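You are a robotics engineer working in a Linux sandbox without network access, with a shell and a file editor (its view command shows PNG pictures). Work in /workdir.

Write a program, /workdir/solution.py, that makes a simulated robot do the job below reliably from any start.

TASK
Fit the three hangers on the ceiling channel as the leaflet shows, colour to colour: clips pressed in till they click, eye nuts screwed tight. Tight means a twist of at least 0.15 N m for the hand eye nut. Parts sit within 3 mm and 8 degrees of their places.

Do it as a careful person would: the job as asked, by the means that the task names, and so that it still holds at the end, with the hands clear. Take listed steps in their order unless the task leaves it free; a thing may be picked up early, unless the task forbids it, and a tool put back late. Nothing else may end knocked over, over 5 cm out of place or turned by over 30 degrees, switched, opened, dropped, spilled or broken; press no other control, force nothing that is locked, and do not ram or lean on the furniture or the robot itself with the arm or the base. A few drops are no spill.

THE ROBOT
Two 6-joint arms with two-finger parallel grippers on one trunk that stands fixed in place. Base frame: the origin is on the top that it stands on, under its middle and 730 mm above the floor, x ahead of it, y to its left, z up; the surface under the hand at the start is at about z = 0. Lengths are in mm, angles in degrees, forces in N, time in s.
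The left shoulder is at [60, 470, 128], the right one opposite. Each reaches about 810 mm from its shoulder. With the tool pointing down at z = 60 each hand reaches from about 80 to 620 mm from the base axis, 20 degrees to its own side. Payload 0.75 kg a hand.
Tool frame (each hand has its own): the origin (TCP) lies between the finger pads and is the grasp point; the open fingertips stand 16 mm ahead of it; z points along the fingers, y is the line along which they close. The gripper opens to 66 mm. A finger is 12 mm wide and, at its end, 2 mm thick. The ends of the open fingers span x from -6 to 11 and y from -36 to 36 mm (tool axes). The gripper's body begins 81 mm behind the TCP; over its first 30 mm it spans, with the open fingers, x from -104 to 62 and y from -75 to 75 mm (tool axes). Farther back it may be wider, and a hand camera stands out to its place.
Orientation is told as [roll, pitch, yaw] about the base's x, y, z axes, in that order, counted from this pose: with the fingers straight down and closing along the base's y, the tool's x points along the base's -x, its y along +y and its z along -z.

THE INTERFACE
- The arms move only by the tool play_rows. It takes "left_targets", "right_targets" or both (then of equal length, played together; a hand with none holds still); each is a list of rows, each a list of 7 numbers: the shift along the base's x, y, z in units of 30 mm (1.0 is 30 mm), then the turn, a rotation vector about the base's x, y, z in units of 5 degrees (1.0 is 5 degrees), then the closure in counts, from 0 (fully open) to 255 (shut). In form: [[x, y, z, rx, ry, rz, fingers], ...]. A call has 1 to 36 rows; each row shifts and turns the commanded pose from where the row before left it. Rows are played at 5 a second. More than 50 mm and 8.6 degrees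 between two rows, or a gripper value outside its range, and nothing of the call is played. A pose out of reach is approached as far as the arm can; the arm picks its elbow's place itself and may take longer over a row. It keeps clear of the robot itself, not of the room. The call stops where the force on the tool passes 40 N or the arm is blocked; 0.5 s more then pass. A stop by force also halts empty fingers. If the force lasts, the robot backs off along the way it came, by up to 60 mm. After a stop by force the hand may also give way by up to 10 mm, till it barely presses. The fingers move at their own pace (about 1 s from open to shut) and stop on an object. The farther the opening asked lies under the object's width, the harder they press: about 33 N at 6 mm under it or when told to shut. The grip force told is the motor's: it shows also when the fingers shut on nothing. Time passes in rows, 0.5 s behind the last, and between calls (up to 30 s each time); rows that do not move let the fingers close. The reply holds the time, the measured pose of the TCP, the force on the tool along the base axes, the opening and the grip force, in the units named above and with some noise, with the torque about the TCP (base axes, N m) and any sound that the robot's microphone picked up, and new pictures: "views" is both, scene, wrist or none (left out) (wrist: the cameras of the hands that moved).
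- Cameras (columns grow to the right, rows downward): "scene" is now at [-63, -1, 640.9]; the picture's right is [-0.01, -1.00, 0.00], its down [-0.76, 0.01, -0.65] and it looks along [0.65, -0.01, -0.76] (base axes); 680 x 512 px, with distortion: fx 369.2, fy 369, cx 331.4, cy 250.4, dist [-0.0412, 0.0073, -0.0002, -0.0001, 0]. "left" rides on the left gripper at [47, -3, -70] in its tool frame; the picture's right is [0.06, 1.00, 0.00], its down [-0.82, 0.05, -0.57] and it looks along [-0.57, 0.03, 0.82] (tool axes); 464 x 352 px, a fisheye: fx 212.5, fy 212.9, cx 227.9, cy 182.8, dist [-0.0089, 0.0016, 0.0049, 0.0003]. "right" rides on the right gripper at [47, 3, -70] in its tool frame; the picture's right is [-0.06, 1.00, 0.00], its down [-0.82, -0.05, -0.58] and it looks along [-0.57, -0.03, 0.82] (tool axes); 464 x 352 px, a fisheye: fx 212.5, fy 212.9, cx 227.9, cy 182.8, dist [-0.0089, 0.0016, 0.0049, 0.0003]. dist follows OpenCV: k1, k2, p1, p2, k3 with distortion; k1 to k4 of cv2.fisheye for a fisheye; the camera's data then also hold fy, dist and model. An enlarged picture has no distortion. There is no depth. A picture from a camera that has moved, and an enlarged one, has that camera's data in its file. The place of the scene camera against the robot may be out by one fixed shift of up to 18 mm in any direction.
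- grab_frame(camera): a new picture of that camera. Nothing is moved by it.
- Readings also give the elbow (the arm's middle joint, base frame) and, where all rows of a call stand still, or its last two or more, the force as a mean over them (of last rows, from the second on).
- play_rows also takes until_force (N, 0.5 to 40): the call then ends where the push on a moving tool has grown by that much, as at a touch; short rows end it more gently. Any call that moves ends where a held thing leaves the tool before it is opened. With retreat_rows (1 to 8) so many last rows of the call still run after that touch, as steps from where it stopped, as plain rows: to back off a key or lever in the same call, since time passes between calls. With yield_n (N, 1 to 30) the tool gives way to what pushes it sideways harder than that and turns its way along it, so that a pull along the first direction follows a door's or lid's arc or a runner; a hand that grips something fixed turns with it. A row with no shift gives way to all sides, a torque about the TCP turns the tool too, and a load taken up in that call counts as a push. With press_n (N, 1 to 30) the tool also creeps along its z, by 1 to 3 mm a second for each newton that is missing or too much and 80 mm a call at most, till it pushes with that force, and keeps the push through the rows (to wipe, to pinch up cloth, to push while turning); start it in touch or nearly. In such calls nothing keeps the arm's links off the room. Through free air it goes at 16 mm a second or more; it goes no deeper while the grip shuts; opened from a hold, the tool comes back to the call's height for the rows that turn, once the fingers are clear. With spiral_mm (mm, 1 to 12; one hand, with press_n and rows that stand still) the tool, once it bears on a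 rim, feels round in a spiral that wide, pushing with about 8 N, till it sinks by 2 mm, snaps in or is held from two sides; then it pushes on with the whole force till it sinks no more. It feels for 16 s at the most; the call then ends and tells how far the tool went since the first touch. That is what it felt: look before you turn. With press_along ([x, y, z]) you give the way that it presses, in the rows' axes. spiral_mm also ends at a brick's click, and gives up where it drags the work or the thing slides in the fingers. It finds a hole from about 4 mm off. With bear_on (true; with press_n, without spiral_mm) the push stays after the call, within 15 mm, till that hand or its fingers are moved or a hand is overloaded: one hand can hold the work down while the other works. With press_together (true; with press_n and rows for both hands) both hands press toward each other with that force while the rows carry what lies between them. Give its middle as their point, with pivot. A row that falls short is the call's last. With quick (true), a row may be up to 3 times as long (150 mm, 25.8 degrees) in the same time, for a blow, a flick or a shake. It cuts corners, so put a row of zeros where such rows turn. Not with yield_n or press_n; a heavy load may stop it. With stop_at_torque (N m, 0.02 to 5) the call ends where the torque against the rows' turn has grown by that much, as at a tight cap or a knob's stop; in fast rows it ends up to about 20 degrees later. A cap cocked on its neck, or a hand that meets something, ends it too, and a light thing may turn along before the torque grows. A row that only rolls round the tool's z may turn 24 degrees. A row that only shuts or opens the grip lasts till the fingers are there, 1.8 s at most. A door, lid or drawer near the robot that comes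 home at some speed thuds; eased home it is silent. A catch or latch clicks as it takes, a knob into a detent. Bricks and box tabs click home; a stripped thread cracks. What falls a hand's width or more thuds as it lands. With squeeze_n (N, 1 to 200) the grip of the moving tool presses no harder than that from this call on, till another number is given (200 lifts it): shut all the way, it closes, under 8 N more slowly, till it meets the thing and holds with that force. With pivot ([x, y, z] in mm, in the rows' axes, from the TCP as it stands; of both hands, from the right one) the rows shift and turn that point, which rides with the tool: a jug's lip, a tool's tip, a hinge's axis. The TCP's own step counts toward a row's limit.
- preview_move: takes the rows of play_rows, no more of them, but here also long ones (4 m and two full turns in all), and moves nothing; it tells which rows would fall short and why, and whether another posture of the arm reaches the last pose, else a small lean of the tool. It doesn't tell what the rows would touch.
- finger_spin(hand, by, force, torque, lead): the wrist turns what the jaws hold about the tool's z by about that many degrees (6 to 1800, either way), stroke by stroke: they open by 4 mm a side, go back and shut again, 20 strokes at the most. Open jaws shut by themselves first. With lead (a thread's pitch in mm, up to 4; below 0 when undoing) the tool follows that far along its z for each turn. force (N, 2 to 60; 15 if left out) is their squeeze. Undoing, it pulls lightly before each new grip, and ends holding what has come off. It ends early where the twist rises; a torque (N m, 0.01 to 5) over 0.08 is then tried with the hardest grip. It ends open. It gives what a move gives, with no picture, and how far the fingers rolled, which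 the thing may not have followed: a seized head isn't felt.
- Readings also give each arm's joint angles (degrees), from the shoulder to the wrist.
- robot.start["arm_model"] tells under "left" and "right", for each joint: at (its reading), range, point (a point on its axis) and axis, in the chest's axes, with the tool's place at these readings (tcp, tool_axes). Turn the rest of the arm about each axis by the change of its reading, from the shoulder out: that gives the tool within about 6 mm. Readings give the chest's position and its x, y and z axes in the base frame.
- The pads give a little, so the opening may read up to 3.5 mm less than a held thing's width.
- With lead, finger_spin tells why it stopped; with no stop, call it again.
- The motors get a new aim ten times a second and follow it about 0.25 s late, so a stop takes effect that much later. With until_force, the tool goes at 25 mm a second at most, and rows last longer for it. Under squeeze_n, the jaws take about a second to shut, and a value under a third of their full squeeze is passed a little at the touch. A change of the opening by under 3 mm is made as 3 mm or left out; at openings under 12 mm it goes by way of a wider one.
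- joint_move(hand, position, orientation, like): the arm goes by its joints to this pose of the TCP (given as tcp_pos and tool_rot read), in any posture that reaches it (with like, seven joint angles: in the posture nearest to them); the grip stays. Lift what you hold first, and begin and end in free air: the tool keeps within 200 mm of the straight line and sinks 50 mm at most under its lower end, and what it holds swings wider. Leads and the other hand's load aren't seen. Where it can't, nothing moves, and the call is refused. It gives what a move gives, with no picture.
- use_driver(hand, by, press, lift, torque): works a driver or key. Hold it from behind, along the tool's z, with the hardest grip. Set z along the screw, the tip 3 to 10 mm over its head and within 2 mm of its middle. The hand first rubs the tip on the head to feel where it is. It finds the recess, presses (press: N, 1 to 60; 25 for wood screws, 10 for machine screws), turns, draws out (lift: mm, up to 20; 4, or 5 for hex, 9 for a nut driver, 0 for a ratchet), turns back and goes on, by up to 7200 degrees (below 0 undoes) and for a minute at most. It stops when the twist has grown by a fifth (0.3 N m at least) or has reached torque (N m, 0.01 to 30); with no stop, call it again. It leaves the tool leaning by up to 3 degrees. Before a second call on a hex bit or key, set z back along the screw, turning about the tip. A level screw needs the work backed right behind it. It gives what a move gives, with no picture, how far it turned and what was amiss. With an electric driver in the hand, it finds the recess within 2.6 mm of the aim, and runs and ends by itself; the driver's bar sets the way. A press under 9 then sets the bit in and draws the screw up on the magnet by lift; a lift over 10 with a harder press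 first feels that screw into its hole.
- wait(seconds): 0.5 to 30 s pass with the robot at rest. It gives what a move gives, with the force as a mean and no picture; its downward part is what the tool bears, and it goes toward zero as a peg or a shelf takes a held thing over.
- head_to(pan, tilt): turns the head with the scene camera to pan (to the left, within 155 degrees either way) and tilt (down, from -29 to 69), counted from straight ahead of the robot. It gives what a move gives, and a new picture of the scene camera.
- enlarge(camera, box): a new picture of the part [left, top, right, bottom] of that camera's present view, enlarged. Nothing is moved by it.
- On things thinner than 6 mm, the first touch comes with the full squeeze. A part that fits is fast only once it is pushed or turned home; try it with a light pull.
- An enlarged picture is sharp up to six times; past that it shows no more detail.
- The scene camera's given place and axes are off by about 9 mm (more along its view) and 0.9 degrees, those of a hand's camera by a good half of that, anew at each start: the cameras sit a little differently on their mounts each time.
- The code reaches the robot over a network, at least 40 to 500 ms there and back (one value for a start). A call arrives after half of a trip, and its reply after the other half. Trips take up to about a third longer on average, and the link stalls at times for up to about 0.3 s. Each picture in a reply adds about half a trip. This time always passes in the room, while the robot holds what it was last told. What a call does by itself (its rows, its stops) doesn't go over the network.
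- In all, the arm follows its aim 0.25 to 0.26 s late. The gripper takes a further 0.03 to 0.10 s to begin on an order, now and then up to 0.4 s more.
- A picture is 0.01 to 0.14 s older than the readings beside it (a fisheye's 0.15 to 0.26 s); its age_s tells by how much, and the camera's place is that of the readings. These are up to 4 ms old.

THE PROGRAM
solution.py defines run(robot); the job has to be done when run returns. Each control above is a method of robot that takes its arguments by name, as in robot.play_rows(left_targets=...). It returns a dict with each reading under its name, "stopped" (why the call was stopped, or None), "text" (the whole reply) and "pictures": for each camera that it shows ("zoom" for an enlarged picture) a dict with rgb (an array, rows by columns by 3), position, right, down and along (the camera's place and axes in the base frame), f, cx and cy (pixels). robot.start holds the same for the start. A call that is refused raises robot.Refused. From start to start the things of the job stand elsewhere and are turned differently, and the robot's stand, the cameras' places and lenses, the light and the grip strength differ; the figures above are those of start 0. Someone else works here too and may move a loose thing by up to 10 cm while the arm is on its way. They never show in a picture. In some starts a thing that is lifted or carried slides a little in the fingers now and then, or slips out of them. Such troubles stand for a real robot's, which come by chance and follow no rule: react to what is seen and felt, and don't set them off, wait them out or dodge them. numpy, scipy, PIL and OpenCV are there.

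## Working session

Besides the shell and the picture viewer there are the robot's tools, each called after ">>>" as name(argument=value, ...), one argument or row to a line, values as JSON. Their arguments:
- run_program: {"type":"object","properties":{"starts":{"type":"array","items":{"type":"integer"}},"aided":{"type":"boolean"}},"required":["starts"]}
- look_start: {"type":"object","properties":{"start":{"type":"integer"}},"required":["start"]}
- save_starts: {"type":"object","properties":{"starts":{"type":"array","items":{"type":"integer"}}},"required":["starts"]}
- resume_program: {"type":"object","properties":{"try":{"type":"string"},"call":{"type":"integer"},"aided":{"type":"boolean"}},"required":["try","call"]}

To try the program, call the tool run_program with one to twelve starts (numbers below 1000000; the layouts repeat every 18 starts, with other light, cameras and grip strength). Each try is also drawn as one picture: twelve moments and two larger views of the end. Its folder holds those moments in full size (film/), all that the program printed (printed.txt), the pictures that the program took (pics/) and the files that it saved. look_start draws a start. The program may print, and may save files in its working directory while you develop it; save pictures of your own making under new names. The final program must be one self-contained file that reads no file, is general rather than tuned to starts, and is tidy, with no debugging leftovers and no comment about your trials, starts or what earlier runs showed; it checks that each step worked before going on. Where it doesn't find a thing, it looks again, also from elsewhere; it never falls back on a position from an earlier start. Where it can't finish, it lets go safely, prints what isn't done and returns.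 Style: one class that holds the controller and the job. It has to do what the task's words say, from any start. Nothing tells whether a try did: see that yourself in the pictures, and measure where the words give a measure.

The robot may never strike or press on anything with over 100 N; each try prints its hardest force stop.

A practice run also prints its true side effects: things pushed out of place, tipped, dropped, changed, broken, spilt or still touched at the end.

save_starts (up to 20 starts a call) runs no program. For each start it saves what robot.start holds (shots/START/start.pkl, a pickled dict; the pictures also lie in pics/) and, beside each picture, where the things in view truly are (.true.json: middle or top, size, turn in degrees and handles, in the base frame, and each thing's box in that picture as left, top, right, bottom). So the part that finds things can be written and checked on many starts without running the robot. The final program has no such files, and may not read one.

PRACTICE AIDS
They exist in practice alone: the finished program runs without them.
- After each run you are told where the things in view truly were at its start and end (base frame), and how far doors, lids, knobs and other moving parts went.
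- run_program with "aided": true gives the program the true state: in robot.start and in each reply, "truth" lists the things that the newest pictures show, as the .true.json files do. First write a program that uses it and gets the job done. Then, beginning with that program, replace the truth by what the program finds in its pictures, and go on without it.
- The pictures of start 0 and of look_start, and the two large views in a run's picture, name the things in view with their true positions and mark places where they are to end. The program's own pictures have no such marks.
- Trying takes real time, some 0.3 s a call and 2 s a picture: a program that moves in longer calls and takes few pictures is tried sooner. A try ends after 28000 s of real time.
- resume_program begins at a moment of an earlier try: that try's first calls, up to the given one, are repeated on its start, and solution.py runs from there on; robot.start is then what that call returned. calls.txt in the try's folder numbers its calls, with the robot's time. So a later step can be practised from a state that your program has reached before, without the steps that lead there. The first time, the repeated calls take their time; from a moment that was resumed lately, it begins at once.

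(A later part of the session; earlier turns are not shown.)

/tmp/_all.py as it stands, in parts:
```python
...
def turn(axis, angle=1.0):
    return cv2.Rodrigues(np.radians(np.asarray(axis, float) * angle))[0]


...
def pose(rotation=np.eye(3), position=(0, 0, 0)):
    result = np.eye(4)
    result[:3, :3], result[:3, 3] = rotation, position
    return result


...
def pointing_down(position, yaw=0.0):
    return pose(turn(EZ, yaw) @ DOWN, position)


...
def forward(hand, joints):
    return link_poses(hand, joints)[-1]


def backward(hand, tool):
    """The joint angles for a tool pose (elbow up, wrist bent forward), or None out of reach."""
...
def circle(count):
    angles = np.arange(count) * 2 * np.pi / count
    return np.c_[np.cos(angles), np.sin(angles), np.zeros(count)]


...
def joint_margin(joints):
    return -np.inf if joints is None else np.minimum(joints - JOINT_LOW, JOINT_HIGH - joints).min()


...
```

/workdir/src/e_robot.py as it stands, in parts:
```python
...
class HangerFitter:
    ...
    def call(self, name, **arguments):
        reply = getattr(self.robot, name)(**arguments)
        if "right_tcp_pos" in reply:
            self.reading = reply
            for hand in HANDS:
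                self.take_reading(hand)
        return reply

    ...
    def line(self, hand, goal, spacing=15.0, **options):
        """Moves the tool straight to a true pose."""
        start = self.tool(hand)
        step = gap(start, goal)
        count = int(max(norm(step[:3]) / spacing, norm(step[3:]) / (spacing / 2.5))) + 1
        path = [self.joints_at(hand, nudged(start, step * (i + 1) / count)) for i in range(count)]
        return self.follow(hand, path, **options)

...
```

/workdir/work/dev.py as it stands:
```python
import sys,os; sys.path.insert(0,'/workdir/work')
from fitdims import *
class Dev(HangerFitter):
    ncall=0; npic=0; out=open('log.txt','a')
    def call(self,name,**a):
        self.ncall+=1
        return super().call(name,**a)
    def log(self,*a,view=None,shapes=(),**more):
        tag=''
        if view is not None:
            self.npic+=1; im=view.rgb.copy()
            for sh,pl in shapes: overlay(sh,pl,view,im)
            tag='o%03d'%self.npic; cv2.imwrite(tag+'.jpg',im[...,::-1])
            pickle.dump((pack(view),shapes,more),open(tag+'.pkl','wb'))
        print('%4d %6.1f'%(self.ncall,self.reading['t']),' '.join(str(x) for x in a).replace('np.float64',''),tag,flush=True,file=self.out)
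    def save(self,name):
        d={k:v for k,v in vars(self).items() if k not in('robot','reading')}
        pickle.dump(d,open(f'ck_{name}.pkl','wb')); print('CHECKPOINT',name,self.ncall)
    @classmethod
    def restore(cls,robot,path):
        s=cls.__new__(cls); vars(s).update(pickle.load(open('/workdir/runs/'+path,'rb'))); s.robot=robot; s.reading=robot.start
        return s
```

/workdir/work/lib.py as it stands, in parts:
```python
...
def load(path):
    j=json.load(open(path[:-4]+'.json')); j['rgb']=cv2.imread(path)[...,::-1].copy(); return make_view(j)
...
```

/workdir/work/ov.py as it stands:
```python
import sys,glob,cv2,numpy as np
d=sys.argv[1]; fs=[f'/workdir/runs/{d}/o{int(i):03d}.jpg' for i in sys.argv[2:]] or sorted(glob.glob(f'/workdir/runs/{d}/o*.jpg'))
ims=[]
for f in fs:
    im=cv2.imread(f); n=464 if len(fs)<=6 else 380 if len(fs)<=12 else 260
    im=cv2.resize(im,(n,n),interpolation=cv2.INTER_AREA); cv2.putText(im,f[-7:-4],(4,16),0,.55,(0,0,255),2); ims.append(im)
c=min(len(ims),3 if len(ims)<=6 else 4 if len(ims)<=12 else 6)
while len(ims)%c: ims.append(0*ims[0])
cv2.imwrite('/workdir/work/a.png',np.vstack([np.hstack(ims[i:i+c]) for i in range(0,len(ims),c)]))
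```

```bash
cd /workdir; grep -v "   \[ *-\?[0-9]" runs/017_start0/log.txt | tail -70 | cut -c1-220
```

```text
 167  253.9   press 16 [265.24  27.38  94.17] [0.6, -1.4, 14.8]  
 167  253.9 left 23.89945940135678 
 168  255.0   press 0 [265.12  27.98  94.07] [-0.1, -0.5, 0.2]  
 171  258.3 end o011
 171  258.3 plan nut green stage 1 right 4.6 4.0 [ 75.51  16.82 120.56  57.84  16.37 103.58] [  68.04   24.49  119.07  101.9    46.11 -138.83] [98.33 18.73  0.  ] 
 171  258.3 plan nut green stage 2 right 4.3 8.0 [ 40.96 -11.99 144.53   0.75  46.46 -28.92] [ 81.54  28.61  90.41   0.4   59.89 -18.04] [120.8   23.5   13.85] 
 171  258.3   travel left 1 9.4 [18 18] [ 13.78 -20.91 101.29   0.11  99.78  18.11] 
 172  265.2   travel right 1 12.0 [18 18] [ 25.35 -28.26 120.31   0.    87.95  25.35] 
 174  268.3 sight right [-4.29  4.64  4.4  -1.55 -2.03  3.68] [-0.05  0.96  0.03  0.04 -0.01 -0.  ] 
 174  268.3   travel right 1 12.0 [18 18] [ 29.66  -0.74 101.74  17.64  92.81 -37.84] 
 176  274.2 sight right [ 4.18  0.68 -1.9   0.22  0.4  -0.4 ] [ 0.03  0.01  0.01 -0.    0.01 -0.01] 
 176  274.2   travel right 1 12.0 [18 18] [ 67.    -0.39 101.27 -12.94  82.45 -77.06] 
 178  280.7 sight right [-1.9  -0.35 -0.55  0.25  0.14 -0.05] [-0.09  0.01 -0.06  0.01 -0.01 -0.03] 
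 178  280.7   travel right 1 12.0 [18 18] [ 75.14  -0.86 109.75 -36.48  64.26  53.81] 
 180  288.5 sight right [-0.   -0.28 -0.42  0.03  0.   -0.01] [ 0.01 -0.14 -0.3   0.03 -0.03  0.  ] 
 180  288.5   travel right 1 12.0 [18 18] [ 53.69   6.36  96.8    8.55 101.59 107.06] 
 182  295.5 sight right [-0.81  0.05  0.42  0.09 -0.03  0.09] [-0.23 -0.09  0.27  0.07 -0.02  0.05] 
 182  295.5   travel right 1 12.0 [18 18] [ 35.71  -4.7  111.06  -8.68  91.44 150.64] 
 184  300.9 sight right [ 0.17  0.21 -0.35 -0.09  0.09 -0.03] [ 0.14  0.13 -0.2  -0.05  0.04 -0.02] 
 184  300.9   travel right 1 12.0 [18 18] [ 29.38 -30.92 144.     0.03  21.48  44.3 ] 
 186  308.3 sight right [-0.49 -0.37  0.18 -0.07 -0.1   0.03] [-0.28 -0.19  0.07 -0.04 -0.06  0.03] 
 187  310.6   travel right 1 7.6 [18 18] [ 37.16 -19.49 140.52   2.52  58.65 -29.05] 
 189  316.3 sight right [ 0.38 -0.24 -0.02 -0.01  0.12 -0.04] [ 0.29 -0.13 -0.   -0.01  0.08 -0.03] 
 190  316.3 inspect nut [-0.4   0.76  0.75] tilt 96.8 fit 0.54 edges 0.56 o012
 190  316.3 plan nut green stage 1 right 3.5 5.3 [ 68.55  21.19 109.02  40.73  41.09  95.45] [  63.5    26.55  121.06  108.28   54.34 -144.76] [98.33 18.73  0.  ] 
 190  316.3 plan nut green stage 2 right 7.0 7.8 [ 38.15 -11.93 144.22   1.7   48.52 -26.86] [ 79.47  28.2   91.23   1.66  61.38 -45.54] [102.49  15.48  12.27] 
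 192  321.5   settled 0 [-0.26 -0.3  -0.37 -0.14  0.19  0.04] 
 195  324.8   settled 2 [-0.07 -0.03 -0.35  0.09 -0.15 -0.12] 
 196  326.3 closed 4.5 33.4 [-0.34 -0.58  0.03 -0.02  0.11 -0.23] 
 197  328.4   travel right 1 10.6 [18 18] [ 79.48  24.8   88.4    1.67  67.6  -45.56] 
 199  332.9 sight right [ 0.5   0.2  -0.14 -0.01  0.14 -0.01] [ 0.23  0.03 -0.07  0.02  0.12 -0.01] 
 200  332.9 grip [ 0.31  0.14  0.47  0.05 -0.39  0.45] [ 0.3   0.17  0.45  0.1  -0.68  0.4 ] 0.89 0.88 o013
 201  335.6   lower [-0.    0.05  8.67  0.17  0.08 -0.1 ] [-0.8, 0.5, 0.0] [ 0.83  0.21 -0.26 -0.82 -0.04  0.6 ]  
 202  336.4   lower [-0.17 -0.9   5.86 -0.25  0.14 -0.1 ] [0.3, 0.0, 0.3] [ 0.74  0.13 -0.44 -0.78 -0.26  0.51]  
 203  337.3   lower [-0.45 -0.64  3.46 -0.26  0.15  0.01] [-0.2, -1.0, 0.5] [ 0.67  0.12 -0.59 -0.81 -0.37  0.45]  
 204  338.1   lower [-0.1   1.47  2.76  0.16  0.09  0.12] [0.1, 0.0, -0.1] [ 0.68  0.18 -0.46 -0.95 -0.26  0.89]  
 205  339.0   lower [0.09 1.09 1.12 0.3  0.08 0.14] [0.0, 1.1, 1.4] [ 0.7  -0.09 -0.2  -1.07 -0.04  1.15]  
 206  340.0   lower [-0.09  0.46 -0.51  0.02  0.12  0.13] [-0.1, 0.0, 0.3] [ 0.67  0.2  -0.35 -1.05  0.15  1.3 ]  
 207  340.8   lower [-0.05  0.4  -1.11  0.02  0.12  0.04] [0.0, -0.2, 8.5] [ 0.67 -0.08  0.18 -1.11 -0.44  1.42]  
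 208  341.9   press 0 [125.37 -12.32  16.79] [0.9, -0.3, 2.7]  
 210  345.4 plan nut green stage 1 right 3.4 5.1 [ 68.57  21.18 109.07  40.91  41.    95.38] [  63.49   26.55  121.04  108.15   54.39 -144.68] [98.33 18.73  0.  ] 
 211  346.7   travel right 1 6.0 [18 18] [ 65.81  14.99 109.69  37.51  46.76  97.76] 
 214  357.1 sight right [ 0.11 -0.33 -0.11  0.12  0.29  0.02] [ 0.37 -0.33 -0.14  0.12  0.24  0.01] 
 215  357.1 inspect nut [ 0.93 -0.03 -2.07] tilt 96.4 fit 0.65 edges 0.80 o014
 215  357.1 plan nut green stage 1 right 4.7 4.9 [ 68.69  21.75 108.73  40.26  40.84  95.76] [  64.18   26.25  121.89  110.77   53.34 -145.81] [98.33 18.73  0.  ] 
 217  361.5   settled 0 [-0.3   0.64  0.7   0.23  0.4   0.45] 
 225  370.3   settled 6 [-1.29 -0.82 -1.67 -0.04  0.19  0.08] 
 226  371.7 closed 4.5 33.1 [ 0.21 -1.76 -1.65 -0.62 -0.03  0.16] 
 227  373.8   travel right 1 4.7 [18 18] [  63.95   19.61  121.91  105.58   51.6  -137.69] 
 230  384.0 sight right [ 0.64 -0.14 -1.29  0.5   0.55  0.14] [ 0.71 -0.24 -1.36  0.49  0.53  0.13] 
 231  384.0 grip [ 0.43  0.71 -0.45 -0.21  1.02  0.51] [-0.97  0.82  0.33 -0.32  0.07  0.8 ] 0.59 0.82 o015
 232  386.6   lower [-0.28  0.55  8.91  0.14 -0.29  0.25] [-1.4, -2.3, 0.8] [ 0.01 -0.37 -0.46  0.68 -0.56 -0.58]  
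 233  387.4   lower [ 0.27 -0.2   7.55 -0.46 -0.2  -0.13] [-1.4, -2.1, -0.1] [ 0.1  -0.54 -0.37  0.22 -0.6  -0.15]  
 234  388.5   lower [ 0.08  0.14  5.57 -0.36 -0.18 -0.01] [-0.2, -1.0, 1.7] [ 0.2  -0.3  -0.14  0.74 -0.31 -0.89]  
 235  389.3   lower [-0.09  0.75  5.24  0.11 -0.21  0.05] [0.2, -0.5, 1.1] [ 0.25 -0.15 -0.17  0.59 -0.46 -0.63]  
 236  390.2   lower [-0.31 -0.06  4.19 -0.27 -0.13  0.2 ] [0.1, 0.0, -0.1] [ 0.31 -0.45 -0.06  0.46 -0.89 -0.26]  
 237  391.0   lower [ 0.64  0.26  1.82 -0.22 -0.21 -0.17] [-0.4, 0.9, 1.4] [ 0.28 -0.12 -0.19  0.4  -0.57 -0.41]  
 238  391.9   lower [ 1.62  0.81 -0.05 -0.08 -0.26 -0.34] [0.2, -0.4, 0.4] [ 0.35 -0.09 -0.1   0.18 -0.33 -0.27]  
 239  392.8   lower [-1.88  0.41 -0.67  0.27  0.38  0.4 ] [-0.5, 0.4, 4.1] [ 0.29 -0.17 -0.05 -0.   -0.95 -0.32]  
 240  393.6   lower [-1.76  0.47 -0.68  0.15  0.4   0.19] [-1.9, -0.6, 7.0] [ 0.22 -0.34 -0.15 -0.04 -1.55 -0.27]  
 241  394.6   press 0 [101.67   9.65  38.52] [-0.2, 0.5, 2.1]  
 243  397.9 plan nut green stage 0 left 1.3 0.8 [ -83.69   24.57   86.48   -0.28   69.26 -109.73] [-64.24  30.98  54.02   0.31  95.55  28.67] [266.34  27.86 112.12] 
 243  397.9   travel right 1 2.0 [ 0.5 18. ] [-21.81 -24.49 104.16   1.82 100.96 -18.29] 
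 245  407.4   travel left 1 1.1 [18.  17.1] [ -83.66   21.98   81.64   -0.27   76.69 -109.75] 
 247  413.5 sight left [-0.62  0.52 -1.17  0.11 -0.08  0.03] [-0.34  0.3  -0.98  0.08 -0.05  0.03] 
 248  413.5 inspect nut [ 1.68 -2.09  1.16] tilt 0.1 fit 0.54 edges 0.61 o016
 248  413.5 plan nut green stage 0 left 1.9 0.3 [ -83.7    24.77   85.89    0.15   69.42 -107.46] [ -64.22   30.99   53.98    0.28   95.54 -121.31] [266.34  27.86 112.12] 
 251  418.3   settled 1 [ 0.1  -0.59  0.76 -0.79  0.56  0.21] 
 254  421.7   settled 2 [ 0.41 -0.17  0.12 -0.26  0.37 -0.19] 
 255  423.1 closed 5.0 32.6 [-0.49 -0.3   0.22 -0.3   0.46 -0.19] 
```

>>> resume_program(
  try="017_start0",
  call=256,
)

```text
start 0: the program ran to its end; ended at 483 s after 54 calls; force stops 0; side effects: hg eye green is still touched; picture: runs/020_start0/film.png
truly, at the start (base frame, mm): rubber damper middle [464.0, -3.0, 28.0], turned -147.0 degrees; rubber damper middle [481.0, -89.0, 28.0], turned 97.0 degrees; rubber damper middle [469.0, -243.0, 28.0], turned 107.0 degrees; hanger clip middle [192.0, 176.0, 36.0], turned 179.0 degrees; hand eye nut middle [226.0, -336.0, 22.0], turned -23.0 degrees; hanger clip middle [402.0, 357.0, 29.0], turned -5.0 degrees; hand eye nut middle [376.0, -440.0, 22.0], turned -175.0 degrees; hanger clip middle [431.0, 144.0, 36.0], turned 39.0 degrees; hand eye nut middle [343.0, -349.0, 22.0], turned -113.0 degrees; orange work t-shirt middle [542.0, 449.0, 44.0], its own corners (two of the hem, then the upper outer ends) [[550.0, 355.0, 4.0], [523.0, 459.0, 2.0], [671.0, 368.0, 12.0], [483.0, 380.0, 1.0]], the middle of its top edge [574.0, 559.0, 4.0], 12% lying open; ceiling channel middle [278.0, -93.0, 24.0], turned -90.0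 degrees; hanger kit board middle [348.0, -93.0, 14.0], turned -90.0 degrees
truly, at the end (base frame, mm): rubber damper middle [278.0, 17.0, 52.0], turned -129.0 degrees; rubber damper middle [481.0, -89.0, 28.0], turned 97.0 degrees; rubber damper middle [469.0, -243.0, 28.0], turned 107.0 degrees; hanger clip middle [278.0, 17.0, 46.0], turned 90.0 degrees; hand eye nut middle [270.0, 34.0, 94.0], turned -43.0 degrees; hanger clip middle [402.0, 357.0, 29.0], turned -5.0 degrees; hand eye nut middle [376.0, -440.0, 22.0], turned -175.0 degrees; hanger clip middle [431.0, 144.0, 36.0], turned 39.0 degrees; hand eye nut middle [343.0, -349.0, 22.0], turned -113.0 degrees; ceiling channel middle [278.0, -93.0, 24.0], turned -90.0 degrees; hanger kit board middle [348.0, -93.0, 14.0], turned -90.0 degrees; hanger leaflet middle [620.0, -93.0, 133.0], turned -90.0 degrees
CHECKPOINT on 288
CHECKPOINT turned 306
```

```bash
cd /workdir; grep -v "   \[ *-\?[0-9]" runs/020_start0/log.txt | cut -c1-220; python3 work/ov.py 020_start0
```

```text
 256  425.6   travel left 1 3.9 [18 18] [ -63.15   24.39   58.77    0.3    97.36 -158.9 ] 
 258  430.5 sight left [-0.59 -0.56  0.26  0.   -0.08 -0.11] [-0.44 -0.43  0.19  0.01 -0.06 -0.1 ] 
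 259  430.5 grip nut [ 7.01  0.31 13.86  0.08  4.45 -0.07] 0.64 o017
 260  430.5 aim [-1.42  0.74  1.77 -0.11 -0.14  0.06] 0.58 o018
 276  448.7   settled 13 [-0.94  1.23  2.43  0.18  0.1   0.02] 
 276  448.7   lower [ 0.94 -1.23 11.27 -0.18 -0.1  -0.02] [1.8, -3.1, 1.5] [-0.04 -0.43  0.09 -0.13  0.23  0.4 ]  
 277  449.5   lower [-0.58  1.47 14.08  0.19  0.15 -0.  ] [0.5, -1.0, 0.4] [-0.07 -0.3   0.51 -0.13 -0.36  0.13]  
 278  450.5   lower [ 0.25 -0.72 17.28 -0.38 -0.12 -0.02] [-0.8, 1.6, 0.0] [-0.04 -0.38  1.14 -0.11 -0.88  0.17]  
 279  451.4   lower [ 0.89 -0.8  15.68 -0.37 -0.22 -0.03] [1.3, -0.4, 1.0] [-0.06  0.48  0.51 -0.07 -0.19  0.18]  
 280  452.2   lower [-1.01  0.94 13.97  0.17  0.25 -0.09] [-1.0, 2.9, -2.2] [-0.05  0.08  0.63 -0.07 -0.43  0.06]  
 281  453.1   lower [ 0.18  0.81 13.87  0.2   0.05 -0.01] [-0.4, 1.5, -0.9] [-0.07 -0.04  0.92  0.07 -0.83 -0.03]  
 282  453.9   lower [ 0.71 -0.18  9.27  0.2   0.05 -0.01] [1.1, -1.8, 1.0] [-0.07 -0.02  0.78 -0.28 -0.32 -0.04]  
 283  454.8   lower [-1.39 -0.87  5.68  0.24  0.56 -0.16] [-0.2, 0.4, 0.1] [-0.05 -0.05  0.49  0.03 -0.08 -0.1 ]  
 284  455.6   lower [-0.91  2.56  5.78  0.96  0.45  0.02] [-0.2, 3.3, -2.3] [-0.05 -0.06  0.32  0.19 -0.56 -0.17]  
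 285  456.7   lower [-0.08 -0.6   5.97  0.27  0.26  0.01] [-1.1, 0.4, -1.0] [-0.06 -0.01  0.25  0.02 -0.56 -0.06]  
 286  457.5   lower [ 1.33 -1.33  2.47  0.3   0.07  0.09] [1.4, -2.9, 1.7] [-0.06 -0.09  0.32  0.13 -0.06  0.08]  
 287  458.4   lower [0.58 0.4  2.17 0.68 0.22 0.  ] [2.1, -2.9, 1.0] [-0.05 -0.07  0.07 -0.27  0.08  0.11]  
 288  459.8   lower [-1.05  0.88 -4.5   0.64  0.51  0.03] [1.2, -2.1, 0.1] [-0.07 -1.21  0.55 -0.15 -0.41 -0.22]  
 289  459.8 on o019
 290  461.2   press 4 [264.38  28.1  188.61] [1.7, -4.1, 0.6]  
 291  462.4 spin -120 -120.69905643551223 [-10.87   2.25  -5.38] [-0.2, -1.3, -0.3] [0.01, -0.01, 0.07] [-0.08 -0.71  0.6   0.82 -0.83  0.62] 5.0 None 
 292  463.5   press 4 [260.79  28.7  189.2 ] [0.5, -0.6, 0.6]  
 293  464.7 spin -80 -80.27178824863364 [-16.03   7.75  -5.91] [-1.5, 3.0, -1.4] [-0.01, -0.01, 0.01] [-0.26 -0.84  1.8   1.27 -2.07  0.69] 5.0 None 
 294  465.8   press 4 [259.78  29.39 183.65] [0.6, 0.0, 1.3]  
 295  466.8 spin -40 -40.37100695080927 [-16.77  16.46 -12.28] [-1.9, 4.6, -2.2] [-0.03, -0.01, 0.05] [-0.36 -1.95  3.71  1.17 -3.88  0.72] 5.0 None 
 296  467.9   press 4 [260.28  31.64 173.37] [-1.1, 4.0, -1.1]  
 297  469.1 spin 0 -0.35649879474020824 [-12.87  25.61 -19.99] [-2.2, 4.2, -1.5] [-0.05, -0.01, 0.02] [-0.37 -2.63  4.75  0.42 -5.08  0.74] 5.0 None 
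 298  470.2   press 4 [260.99  33.16 166.23] [-0.1, -1.3, 0.5]  
 299  471.4 spin 40 39.64526415180369 [ -8.39  28.78 -26.51] [-1.3, 3.8, -0.8] [-0.01, -0.01, 0.0] [-0.14 -2.45  4.6  -0.31 -4.92  0.88] 5.0 None 
 300  472.5   press 4 [260.99  34.67 159.3 ] [-1.2, 2.8, -1.1]  
 301  473.8 spin 80 79.90494573418586 [ -3.76  25.43 -35.85] [1.7, -3.5, 0.6] [-0.01, -0.01, 0.02] [ 0.32 -2.55  4.44 -1.2  -4.03  0.76] 5.0 None 
 302  474.9   press 4 [260.38  33.85 149.5 ] [0.2, -3.5, 0.4]  
 303  475.9 spin 120 119.6008128111649 [ -3.57  24.01 -50.03] [-1.0, -0.8, -1.6] [-0.07, 0.0, 0.04] [ 0.32 -1.86  1.55 -1.28 -2.05  0.93] 5.0 None 
 304  477.0   press 4 [259.85  34.94 140.23] [1.4, -3.2, 1.2]  
 305  478.2 spin 160 159.47518570927505 [ -6.37  19.7  -58.29] [1.8, -4.8, 1.2] [0.08, -0.03, 0.04] [ 0.25 -0.75 -0.25 -1.13 -0.23  1.07] 5.0 None 
 306  479.4   press 4 [258.17  35.49 133.65] [-0.2, -1.4, -1.1]  
 307  480.5   press 0 [257.15  36.16 133.95] [-0.7, 1.8, -0.6]  
 308  481.5   press -3 [257.15  36.17 135.45] [-1.9, 2.9, -1.6]  
 309  482.6   press -5 [257.28  34.87 135.95] [1.0, -3.1, 0.4]  
 310  482.6 on o020
```

View /workdir/work/a.png

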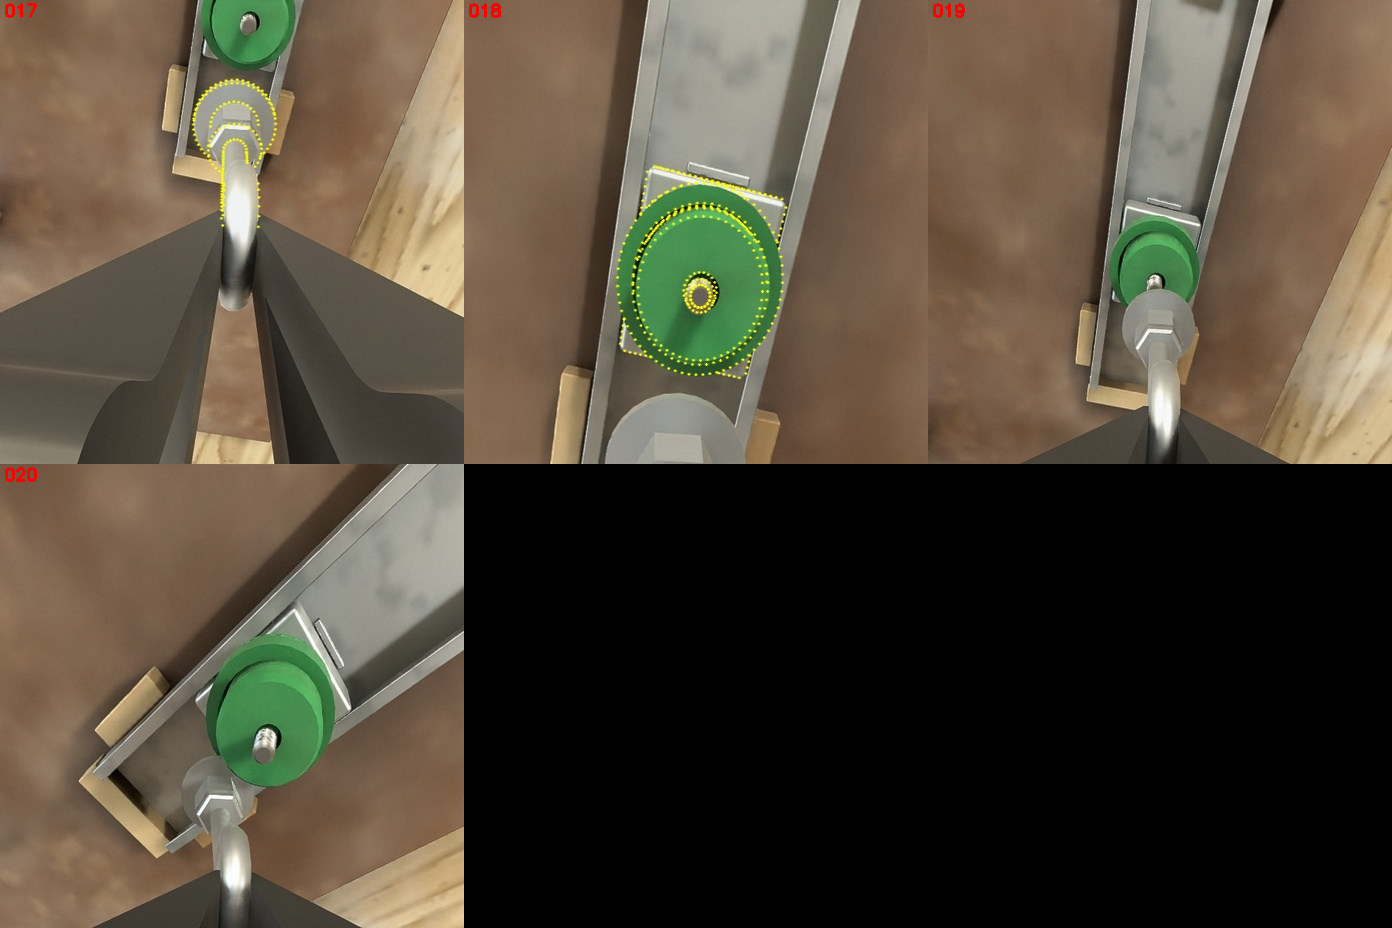

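```bash
cd /workdir; sed -n 1,22p runs/020_start0/log.txt | cut -c1-220
```

```text
 256  425.6   travel left 1 3.9 [18 18] [ -63.15   24.39   58.77    0.3    97.36 -158.9 ] 
 258  430.5 sight left [-0.59 -0.56  0.26  0.   -0.08 -0.11] [-0.44 -0.43  0.19  0.01 -0.06 -0.1 ] 
 259  430.5 grip nut [ 7.01  0.31 13.86  0.08  4.45 -0.07] 0.64 o017
 260  430.5 aim [-1.42  0.74  1.77 -0.11 -0.14  0.06] 0.58 o018
 262  436.2       [-1.24 -0.18  2.06 -0.5  -0.09 -0.19] [ 0.22 -1.18  0.73 -0.26 -0.25  0.29] [ 0.28 -0.5   0.35 -0.12 -0.06  0.2 ] 
 263  437.1       [ 0.46 -2.17  0.75 -0.87 -0.34 -0.21] [ 0.12 -1.41  0.75 -0.45 -0.72  0.45] [ 0.18 -0.4   0.17 -0.1   0.06  0.16] 
 264  438.1       [ 1.19  2.86 -2.96  0.55 -0.36  0.28] [ 0.01 -1.29  0.83  0.06 -0.56  0.34] [ 0.07 -0.5   0.09 -0.12 -0.06  0.2 ] 
 265  439.1       [-1.23 -0.26  0.44 -0.21  0.05  0.02] [-0.05 -0.93  0.8   0.08 -0.24 -0.15] [ 0.02 -0.15  0.35  0.12 -0.02 -0.16] 
 266  439.9       [-0.31 -1.45  0.04 -0.5  -0.09 -0.19] [-0.03 -0.93  0.81 -0.41 -0.55 -0.06] [ 0.04 -0.14  0.17 -0.1   0.05 -0.2 ] 
 267  440.8       [ 0.01  0.08 -2.26  0.01 -0.13 -0.1 ] [-0.07 -0.75  1.02 -0.37 -0.86  0.41] [-0.01 -0.07  0.28 -0.12 -0.05  0.16] 
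 268  441.6       [-0.62  1.67 -2.16  0.3   0.01 -0.09] [-0.05 -0.78  1.64 -0.21 -0.91  0.55] [ 0.01 -0.1   0.28  0.04 -0.06  0.16] 
 269  442.6       [ 1.18 -1.62  4.03 -0.65 -0.51  0.17] [-0.06 -0.63  0.68 -0.1  -0.48  0.44] [0.   0.05 0.35 0.1  0.05 0.2 ] 
 270  443.5       [-0.03  0.42  3.44 -0.17 -0.25  0.19] [-0.06 -1.63  0.61 -0.06 -0.57 -0.16] [-0.   -0.4   0.28  0.1  -0.06 -0.16] 
 271  444.3       [-0.84  2.2  -4.91  1.07  0.31  0.02] [-0.09 -1.16  0.49  0.01  0.02 -0.21] [-0.03 -0.5   0.16  0.1   0.05 -0.2 ] 
 272  445.3       [ 1.29 -2.91 -1.38 -0.37 -0.28 -0.11] [-0.06  0.01  0.35 -0.07 -0.57  0.07] [0.   0.5  0.01 0.09 0.06 0.08] 
 273  446.1       [-0.69  2.62  0.92  0.59  0.05  0.01] [-0.05  0.01  0.19 -0.09 -0.04  0.21] [ 0.01  0.5  -0.14 -0.06 -0.06  0.16] 
 274  447.0       [ 1.16 -1.82  0.52 -0.37 -0.28 -0.11] [-0.02 -0.31  0.41  0.06 -0.46  0.25] [0.04 0.18 0.08 0.12 0.06 0.16] 
 275  447.8       [-0.28  0.46  0.52  0.2  -0.   -0.09] [-0.07 -0.26  0.15  0.07 -0.32  0.37] [-0.01  0.09 -0.18  0.1  -0.06  0.16] 
 276  448.7   settled 13 [-0.94  1.23  2.43  0.18  0.1   0.02] 
 276  448.7   lower [ 0.94 -1.23 11.27 -0.18 -0.1  -0.02] [1.8, -3.1, 1.5] [-0.04 -0.43  0.09 -0.13  0.23  0.4 ]  
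 277  449.5   lower [-0.58  1.47 14.08  0.19  0.15 -0.  ] [0.5, -1.0, 0.4] [-0.07 -0.3   0.51 -0.13 -0.36  0.13]  
 278  450.5   lower [ 0.25 -0.72 17.28 -0.38 -0.12 -0.02] [-0.8, 1.6, 0.0] [-0.04 -0.38  1.14 -0.11 -0.88  0.17]  
```

```bash
cd /workdir; cat > solution.py <<'E'
import sys; sys.path.insert(0,'/workdir/work')
from dev import *
def run(robot):
    s=Dev(robot); out={}
    for h,p in (('left',(266,28,200)),('right',(278,-203,200))):
        arm=s.arms[h]; q0=arm.joints.copy(); cmd=[q0.copy()]; rec=[]
        def go(qs,tag):
            poses=[forward(h,q) for q in [cmd[0]]+list(qs)]
            rows=[(gap(a,b)/[30,30,30,5,5,5]).tolist()+[0] for a,b in zip(poses,poses[1:])]
            r=s.call('play_rows',**{h+'_targets':rows}); cmd[0]=np.array(qs[-1])
            rec.append((tag,r['t'],cmd[0].copy(),arm.joints.copy(),r[h+'_force'],r[h+'_moment'],r['stopped']))
        q=backward(h,pointing_down(p)); q[5]=-160
        path=np.linspace(q0,q,73)[1:]; go(path[:36],'go'); go(path[36:],'go')
        for i in range(6): go([q],'rest')
        for j in range(5):
            for d in np.r_[1:21,19:-21:-1,-19:1]*0.12:
                go([q+d*np.eye(6)[j]],'j%d'%j)
        for k in range(1,17): go([q+(k*20-10)*np.eye(6)[5],q+k*20*np.eye(6)[5]],'spin')
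        path=np.linspace(cmd[0],q0,73)[1:]; go(path[:36],'go'); go(path[36:],'go')
        out[h]=rec
    pickle.dump(out,open('rec.pkl','wb'))
E
cat > work/plot.py <<'E'
import cv2, numpy as np
COL=[(200,0,0),(0,0,220),(0,150,0),(0,140,255),(180,0,180),(90,90,90)]
def plot(series,title='',w=380,h=300,lim=None):
    im=np.full((h,w,3),255,np.uint8); xs=np.concatenate([s[0] for s in series]); ys=np.concatenate([s[1] for s in series])
    x0,x1,y0,y1=lim or (xs.min(),xs.max()+1e-9,ys.min(),ys.max()+1e-9)
    f=lambda x,y:(int(40+(x-x0)/(x1-x0)*(w-50)),int(h-20-(y-y0)/(y1-y0)*(h-40)))
    def ticks(a,b):
        st=10**np.floor(np.log10((b-a)/4)); st*=5 if (b-a)/st>25 else 2 if (b-a)/st>10 else 1
        return np.arange(np.ceil(a/st),b/st)*st
    for t in ticks(x0,x1): cv2.line(im,f(t,y0),f(t,y1),(225,)*3); cv2.putText(im,'%g'%round(t,3),(f(t,y0)[0]-8,h-5),0,.33,(0,0,0))
    for t in ticks(y0,y1): cv2.line(im,f(x0,t),f(x1,t),(225,)*3); cv2.putText(im,'%g'%round(t,3),(2,f(x0,t)[1]+4),0,.33,(0,0,0))
    for c,s in zip(COL*9,series):
        p=[f(x,y) for x,y in zip(*s)]; cv2.polylines(im,[np.array(p)],False,c,1,cv2.LINE_AA)
        for k in p: cv2.circle(im,k,1,c,-1)
    cv2.putText(im,title,(45,13),0,.45,(0,0,0)); return im
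def sheet(ims,c):
    while len(ims)%c: ims.append(ims[0]*0+255)
    cv2.imwrite('/workdir/work/a.png',np.vstack([np.hstack(ims[i:i+c]) for i in range(0,len(ims),c)]))
E
```

```text
(no output)
```

>>> run_program(
  starts=[0],
)

```text
start 0: the program ran to its end; ended at 792 s after 852 calls; force stops 0; side effects: none; picture: runs/021_start0/film.png
truly, at the start (base frame, mm): rubber damper middle [464.0, -3.0, 28.0], turned -147.0 degrees; rubber damper middle [481.0, -89.0, 28.0], turned 97.0 degrees; rubber damper middle [469.0, -243.0, 28.0], turned 107.0 degrees; hanger clip middle [192.0, 176.0, 36.0], turned 179.0 degrees; hand eye nut middle [226.0, -336.0, 22.0], turned -23.0 degrees; hanger clip middle [402.0, 357.0, 29.0], turned -5.0 degrees; hand eye nut middle [376.0, -440.0, 22.0], turned -175.0 degrees; hanger clip middle [431.0, 144.0, 36.0], turned 39.0 degrees; hand eye nut middle [343.0, -349.0, 22.0], turned -113.0 degrees; orange work t-shirt middle [542.0, 449.0, 44.0], its own corners (two of the hem, then the upper outer ends) [[550.0, 355.0, 4.0], [523.0, 459.0, 2.0], [671.0, 368.0, 12.0], [483.0, 380.0, 1.0]], the middle of its top edge [574.0, 559.0, 4.0], 12% lying open; ceiling channel middle [278.0, -93.0, 24.0], turned -90.0 degrees; hanger kit board middle [348.0, -93.0, 14.0], turned -90.0 degrees
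truly, at the end (base frame, mm): rubber damper middle [464.0, -3.0, 28.0], turned -147.0 degrees; rubber damper middle [481.0, -89.0, 28.0], turned 97.0 degrees; rubber damper middle [469.0, -243.0, 28.0], turned 107.0 degrees; hanger clip middle [192.0, 176.0, 36.0], turned 179.0 degrees; hand eye nut middle [226.0, -336.0, 22.0], turned -23.0 degrees; hanger clip middle [402.0, 357.0, 29.0], turned -5.0 degrees; hand eye nut middle [376.0, -440.0, 22.0], turned -175.0 degrees; hanger clip middle [431.0, 144.0, 36.0], turned 39.0 degrees; hand eye nut middle [343.0, -349.0, 22.0], turned -113.0 degrees; orange work t-shirt middle [542.0, 449.0, 44.0], its own corners (two of the hem, then the upper outer ends) [[550.0, 355.0, 4.0], [523.0, 459.0, 2.0], [671.0, 368.0, 12.0], [483.0, 380.0, 1.0]], the middle of its top edge [574.0, 559.0, 4.0], 12% lying open; ceiling channel middle [278.0, -93.0, 24.0], turned -90.0 degrees; hanger kit board middle [348.0, -93.0, 14.0], turned -90.0 degrees
```

```bash
cd /workdir/work; cat > t_fr.py <<'E'
import pickle; from plot import *
np.set_printoptions(precision=2,suppress=True,linewidth=200)
o=pickle.load(open('../runs/021_start0/rec.pkl','rb')); ims=[]
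for h,rec in o.items():
    q=[r for r in rec if r[0]=='rest'][0][2]; print(h,q)
    for r in rec:
        if r[0] in('rest','spin'): print(r[0],r[1],r[2]-r[3],r[4],r[5])
    for j in range(5):
        R=[r for r in rec if r[0]=='j%d'%j]; c=np.array([r[2]-q for r in R]); m=np.array([r[3]-q for r in R])
        ims.append(plot([(c[:,j],m[:,k]-(m[0,k] if k!=j else 0)) for k in [j]+[k for k in range(5) if k!=j]],f'{h} J{j+1}',340,340))
sheet(ims,5)
E
python3 t_fr.py
```

```text
left [ -65.01   27.01   56.97    0.     96.02 -160.  ]
rest 16.5 [ 0.04 -1.44  1.78 -0.51 -2.6  -0.11] [-1.1, 3.6, -1.7] [-0.04, 0.05, -0.08]
rest 17.4 [ 0.05 -1.47  1.85 -0.51 -2.64 -0.1 ] [-0.8, 3.2, -1.4] [-0.01, 0.04, 0.0]
rest 18.2 [ 0.04 -1.41  1.74 -0.48 -2.51 -0.11] [-0.4, 2.8, -0.9] [0.01, 0.02, -0.03]
rest 19.1 [ 0.03 -1.44  1.8  -0.48 -2.53 -0.11] [-0.8, 1.9, -1.0] [0.01, -0.02, -0.03]
rest 19.9 [ 0.03 -1.44  1.8  -0.48 -2.53 -0.11] [-1.1, 2.5, -2.1] [0.02, 0.0, -0.05]
rest 20.8 [ 0.03 -1.42  1.79 -0.48 -2.54 -0.12] [-1.2, 2.2, -0.5] [-0.01, 0.0, -0.01]
spin 363.9 [ 0.1  -2.21  2.32 -0.73 -2.74  0.84] [0.3, -1.1, -0.2] [0.0, 0.06, 0.06]
spin 365.1 [ 0.22 -2.17  2.01 -1.09 -2.12  0.92] [1.1, -2.8, 0.5] [-0.03, 0.04, 0.02]
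spin 366.2 [ 0.25 -2.13  1.4  -1.03 -1.3   1.07] [2.3, -3.5, 1.8] [0.04, 0.02, 0.03]
spin 367.2 [ 0.23 -1.71  0.69 -1.09 -0.72  1.04] [2.2, -4.4, 0.9] [-0.01, 0.02, 0.04]
spin 368.3 [ 0.23 -1.45  0.17 -0.92 -0.15  0.86] [1.7, -4.2, 1.7] [0.04, 0.03, 0.08]
spin 369.3 [ 0.24 -1.19 -0.23 -0.64  0.32  1.09] [2.4, -3.3, 2.0] [0.01, 0.01, 0.02]
spin 370.4 [ 0.23 -0.86 -0.71 -0.35  0.79  0.61] [2.4, -3.2, 1.4] [0.04, 0.01, 0.0]
spin 371.4 [ 0.22 -0.75 -0.86 -0.08  0.4   0.83] [1.1, -0.1, -0.7] [-0.01, -0.03, 0.04]
spin 372.5 [ 0.04 -0.83 -0.58  0.49  0.39  0.7 ] [1.0, -3.1, 1.4] [0.0, -0.02, 0.01]
spin 373.7 [-0.06 -0.81 -0.47  0.72 -0.36  0.23] [-1.4, 2.1, -1.2] [0.0, -0.04, 0.08]
spin 374.8 [-0.18 -0.85  0.15  0.86 -0.77  0.32] [-1.1, 0.0, 0.0] [0.04, -0.01, 0.05]
spin 375.8 [-0.24 -0.8   0.28  1.19 -0.99  0.19] [-1.5, 2.6, -1.2] [-0.03, -0.04, 0.06]
spin 376.9 [-0.28 -0.77  0.62  1.17 -1.36  0.25] [-1.2, 2.7, -0.8] [0.01, -0.02, 0.01]
spin 377.9 [-0.31 -1.14  1.21  1.12 -1.97  0.42] [-0.5, 2.9, -1.8] [-0.04, -0.01, 0.04]
spin 379.0 [-0.29 -1.71  2.08  0.95 -2.71  0.33] [-2.2, 3.9, -1.2] [-0.04, 0.02, 0.06]
spin 380.2 [-0.28 -1.91  2.55  0.38 -3.07  0.57] [-1.5, 2.4, -1.1] [-0.04, -0.01, 0.03]
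right [  50.77   -2.53   98.39    0.     84.14 -160.  ]
rest 412.5 [ 0.35 -0.9   0.52  0.2  -1.71 -0.02] [-1.4, -1.4, 0.1] [0.01, 0.04, -0.03]
rest 413.4 [ 0.32 -0.85  0.49  0.23 -1.63 -0.05] [-0.8, -0.6, -0.2] [-0.02, 0.04, -0.03]
rest 414.2 [ 0.31 -0.87  0.5   0.23 -1.64 -0.07] [-1.2, -1.5, 0.1] [0.02, 0.03, -0.04]
rest 415.1 [ 0.31 -0.89  0.55  0.23 -1.66 -0.06] [-1.0, -1.2, 0.2] [0.0, 0.04, 0.01]
rest 415.9 [ 0.3  -0.9   0.57  0.23 -1.66 -0.07] [-1.1, -1.6, 0.0] [-0.02, 0.02, -0.03]
rest 416.9 [ 0.29 -0.92  0.6   0.23 -1.68 -0.08] [0.3, -0.1, 0.2] [-0.06, 0.02, 0.0]
spin 760.0 [ 0.04 -1.13  0.88  0.04 -1.59  0.58] [-0.1, 1.1, 0.4] [-0.02, -0.03, 0.0]
spin 761.1 [ 0.08 -1.18  0.94 -0.41 -1.99  1.07] [-1.3, -1.6, -1.2] [0.0, -0.02, 0.01]
spin 762.1 [ 0.14 -1.13  0.85 -0.6  -1.37  1.14] [1.0, 1.7, 1.0] [-0.03, -0.02, 0.04]
spin 763.2 [ 0.36 -1.09  0.7  -0.83 -1.    1.28] [1.1, 1.8, 0.5] [-0.01, 0.02, -0.01]
spin 764.2 [ 0.41 -1.16  0.55 -0.81 -0.66  1.22] [1.9, 1.6, 0.6] [-0.01, 0.0, 0.04]
spin 765.3 [ 0.43 -1.    0.29 -0.85 -0.3   1.45] [1.8, 2.8, 0.3] [-0.02, 0.04, -0.02]
spin 766.3 [ 0.43 -0.97  0.24 -0.81 -0.22  1.34] [2.0, 1.2, 0.9] [-0.01, 0.04, 0.0]
spin 767.4 [ 0.42 -0.75 -0.04 -0.39  0.18  1.  ] [1.6, 1.7, 0.9] [-0.04, 0.05, 0.01]
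spin 768.6 [ 0.41 -0.67 -0.03 -0.23  0.04  0.66] [1.7, 1.7, 1.0] [0.01, 0.02, 0.04]
spin 769.7 [ 0.43 -0.66 -0.06 -0.15  0.07  0.88] [1.6, 0.8, 0.3] [-0.02, 0.02, 0.05]
spin 770.7 [ 0.18 -0.61 -0.15  0.31  0.25  0.48] [1.5, 1.1, 0.7] [0.02, 0.01, 0.03]
spin 771.8 [ 0.1  -0.59 -0.26  0.43  0.22  0.49] [1.0, 1.8, 1.0] [0.03, -0.01, 0.05]
spin 773.0 [-0.11 -0.58 -0.25  0.68 -0.51 -0.06] [-0.8, 0.1, -0.9] [0.01, 0.0, 0.03]
spin 774.1 [-0.21 -0.55 -0.21  0.99 -0.73  0.01] [-0.9, -1.7, -0.6] [0.03, 0.01, 0.01]
spin 775.1 [-0.21 -0.64  0.1   0.93 -1.04  0.02] [-0.8, -1.8, -0.9] [0.05, -0.03, 0.01]
spin 776.2 [-0.2  -0.64  0.07  0.72 -1.09  0.16] [-1.0, -0.2, -0.9] [0.02, 0.0, 0.03]
```

View /workdir/work/a.png

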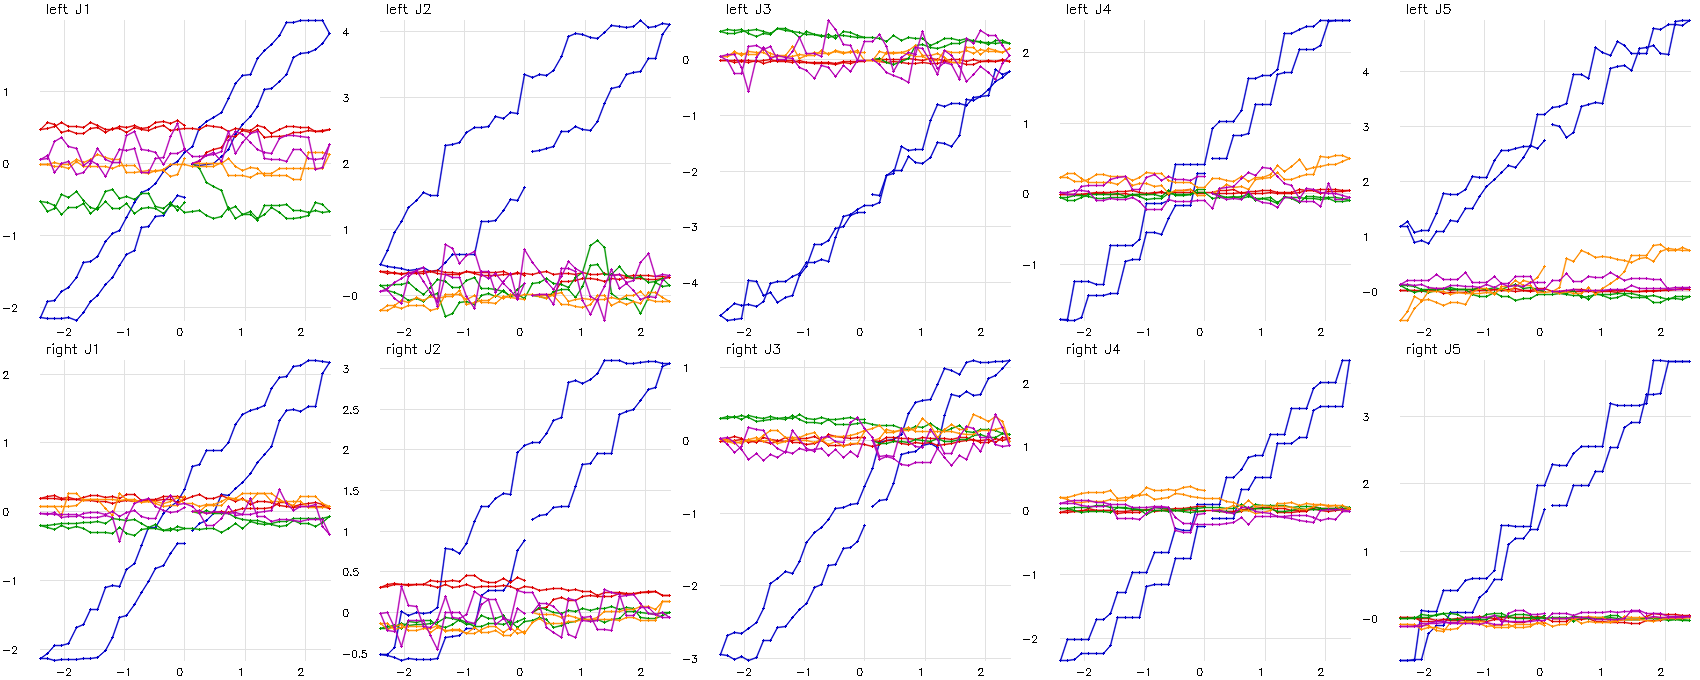

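```bash
cd /workdir; python3 - <<'E'
import pickle,glob,numpy as np
for i in range(18):
    f=glob.glob(f'shots/{i}/start.pkl')
    if f:
        d=pickle.load(open(f[0],'rb')); print(i,d['left_tcp_pos'],d['left_tool_rot'],d['right_tcp_pos'],d['right_tool_rot'])
E
cat > solution.py <<'E'
import sys; sys.path.insert(0,'/workdir/work')
from dev import *
def run(robot):
    s=Dev(robot); rec=[]; rng=np.random.default_rng(1); E=np.eye(6)
    for h,ps in (('left',[(278,17,190)]),('right',[(278,-203,190),(278,-93,130),(278,17,190)])):
        arm=s.arms[h]; p0=np.round(s.reading[h+'_tcp_pos'])+[0,0,10]
        r=s.call('joint_move',hand=h,position=p0.tolist(),orientation=[0,0,0]); print(r['text'][:150].replace('\n',' '))
        q0=backward(h,pointing_down(p0)); cmd=[q0.copy()]
        def go(qs,tag,**k):
            for i in range(0,len(qs),36):
                poses=[forward(h,q) for q in [cmd[0]]+list(qs[i:i+36])]
                rows=[(gap(a,b)/[30,30,30,5,5,5]).tolist()+[0] for a,b in zip(poses,poses[1:])]
                r=s.call('play_rows',**{h+'_targets':rows}); cmd[0]=np.array(qs[i:i+36][-1])
            rec.append(dict(h=h,tag=tag,t=r['t'],c=cmd[0].copy(),m=arm.joints.copy(),f=r[h+'_force'],**k))
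        def move(q,tag):
            d=q-cmd[0]; go(np.linspace(cmd[0],q,int(np.abs(d).max()/2.2)+3)[1:],tag,d=d)
        for i in range(14):
            p=(rng.uniform(200,380),SIDE[h]*rng.uniform(20,420),rng.uniform(170,230)); T=pose(turn(np.r_[rng.uniform(-25,25,2),0])@DOWN,p)
            q=backward(h,T)
            if joint_margin(q)>5: move(q,'droop')
        for n,p in enumerate(ps):
            q=backward(h,pointing_down(p)); q[5]=-160; move(q,'droop')
            if n==0:
                for k in range(1,9): go([q+(k*40-20)*E[5],q+k*40*E[5]],'spin')
                move(q,'droop')
            up3=2.3*(E[4]-E[2]); full=backward(h,pointing_down(np.add(p,(0,0,12))))-q; full[5]=0
            allj=np.where(np.abs(full)<1,np.where(full<0,-1,1),full); allj[[0,3]]=-1; allj[5]=0
            for name,up in (('j3',up3-E[3]),('all',allj),('wrist',-E[3]-E[4])):
                for rows in (1,3,8):
                    for t in range(9):
                        d=np.r_[0,0,0,rng.uniform(-.5,.5,2),0]
                        go(np.vstack([np.linspace(cmd[0],q+d+up,3)[1:],q+d+up,np.linspace(q+d+up,q+d,rows+1)[1:],q+d]),(n,name,rows))
        move(q0,'droop')
    pickle.dump(rec,open('rec.pkl','wb'))
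E
```

```text
0 [395.1, 468.7, 254.0] [0.2, 1.2, -0.6] [280.8, -393.7, 261.2] [-0.3, 0.8, 0.0]
1 [395.9, 468.6, 278.4] [0.1, 1.1, 0.0] [362.0, -455.7, 284.4] [-0.2, 0.9, 0.1]
2 [396.0, 468.7, 268.6] [0.1, 1.1, -0.4] [272.8, -364.7, 275.3] [-0.3, 0.8, 0.1]
3 [395.8, 469.1, 268.9] [0.1, 1.2, -0.5] [304.1, -419.9, 276.0] [-0.2, 1.0, 0.1]
4 [396.1, 469.4, 265.2] [0.1, 1.1, -0.2] [318.7, -441.9, 272.3] [-0.2, 1.0, 0.0]
5 [395.9, 471.5, 252.1] [0.0, 1.0, 0.0] [309.1, -380.7, 258.9] [-0.3, 0.9, 0.1]
6 [287.4, -2.1, 222.4] [1.1, 0.7, -0.5] [351.4, -457.6, 265.6] [-0.1, 1.0, 0.1]
7 [394.2, 471.4, 201.8] [0.0, 1.1, -0.1] [337.9, -467.8, 326.7] [0.1, 1.0, -0.4]
8 [395.6, 468.8, 244.7] [0.1, 1.2, -0.3] [299.8, -421.4, 252.0] [-0.3, 0.9, 0.1]
9 [394.4, 471.4, 202.1] [-0.1, 1.1, 0.0] [340.6, -421.7, 314.6] [-0.2, 1.1, 0.1]
10 [394.3, 471.5, 201.6] [-0.1, 1.2, 0.0] [319.5, -389.5, 320.8] [-0.4, 0.8, -0.4]
11 [395.7, 468.9, 261.8] [0.2, 1.1, -0.5] [285.2, -339.5, 267.7] [-0.5, 0.8, 0.1]
12 [396.1, 469.0, 269.9] [0.1, 1.1, -0.5] [294.3, -405.0, 277.9] [-0.4, 0.8, 0.1]
13 [394.3, 471.3, 202.1] [0.0, 1.1, -0.1] [291.8, -300.5, 312.4] [-0.7, 0.9, 0.1]
14 [394.7, 468.8, 201.8] [0.1, 1.1, -0.4] [277.6, -348.2, 312.7] [-0.4, 0.8, 0.1]
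15 [394.7, 471.0, 202.2] [0.0, 1.1, -0.1] [264.2, -402.4, 344.4] [-0.3, 0.8, -0.1]
16 [394.5, 468.3, 202.5] [0.0, 1.1, -0.1] [316.3, -450.7, 334.8] [-0.2, 0.9, 0.0]
17 [396.3, 470.7, 279.5] [0.0, 1.1, -0.1] [343.7, -435.2, 286.3] [-0.1, 0.9, -0.1]
```

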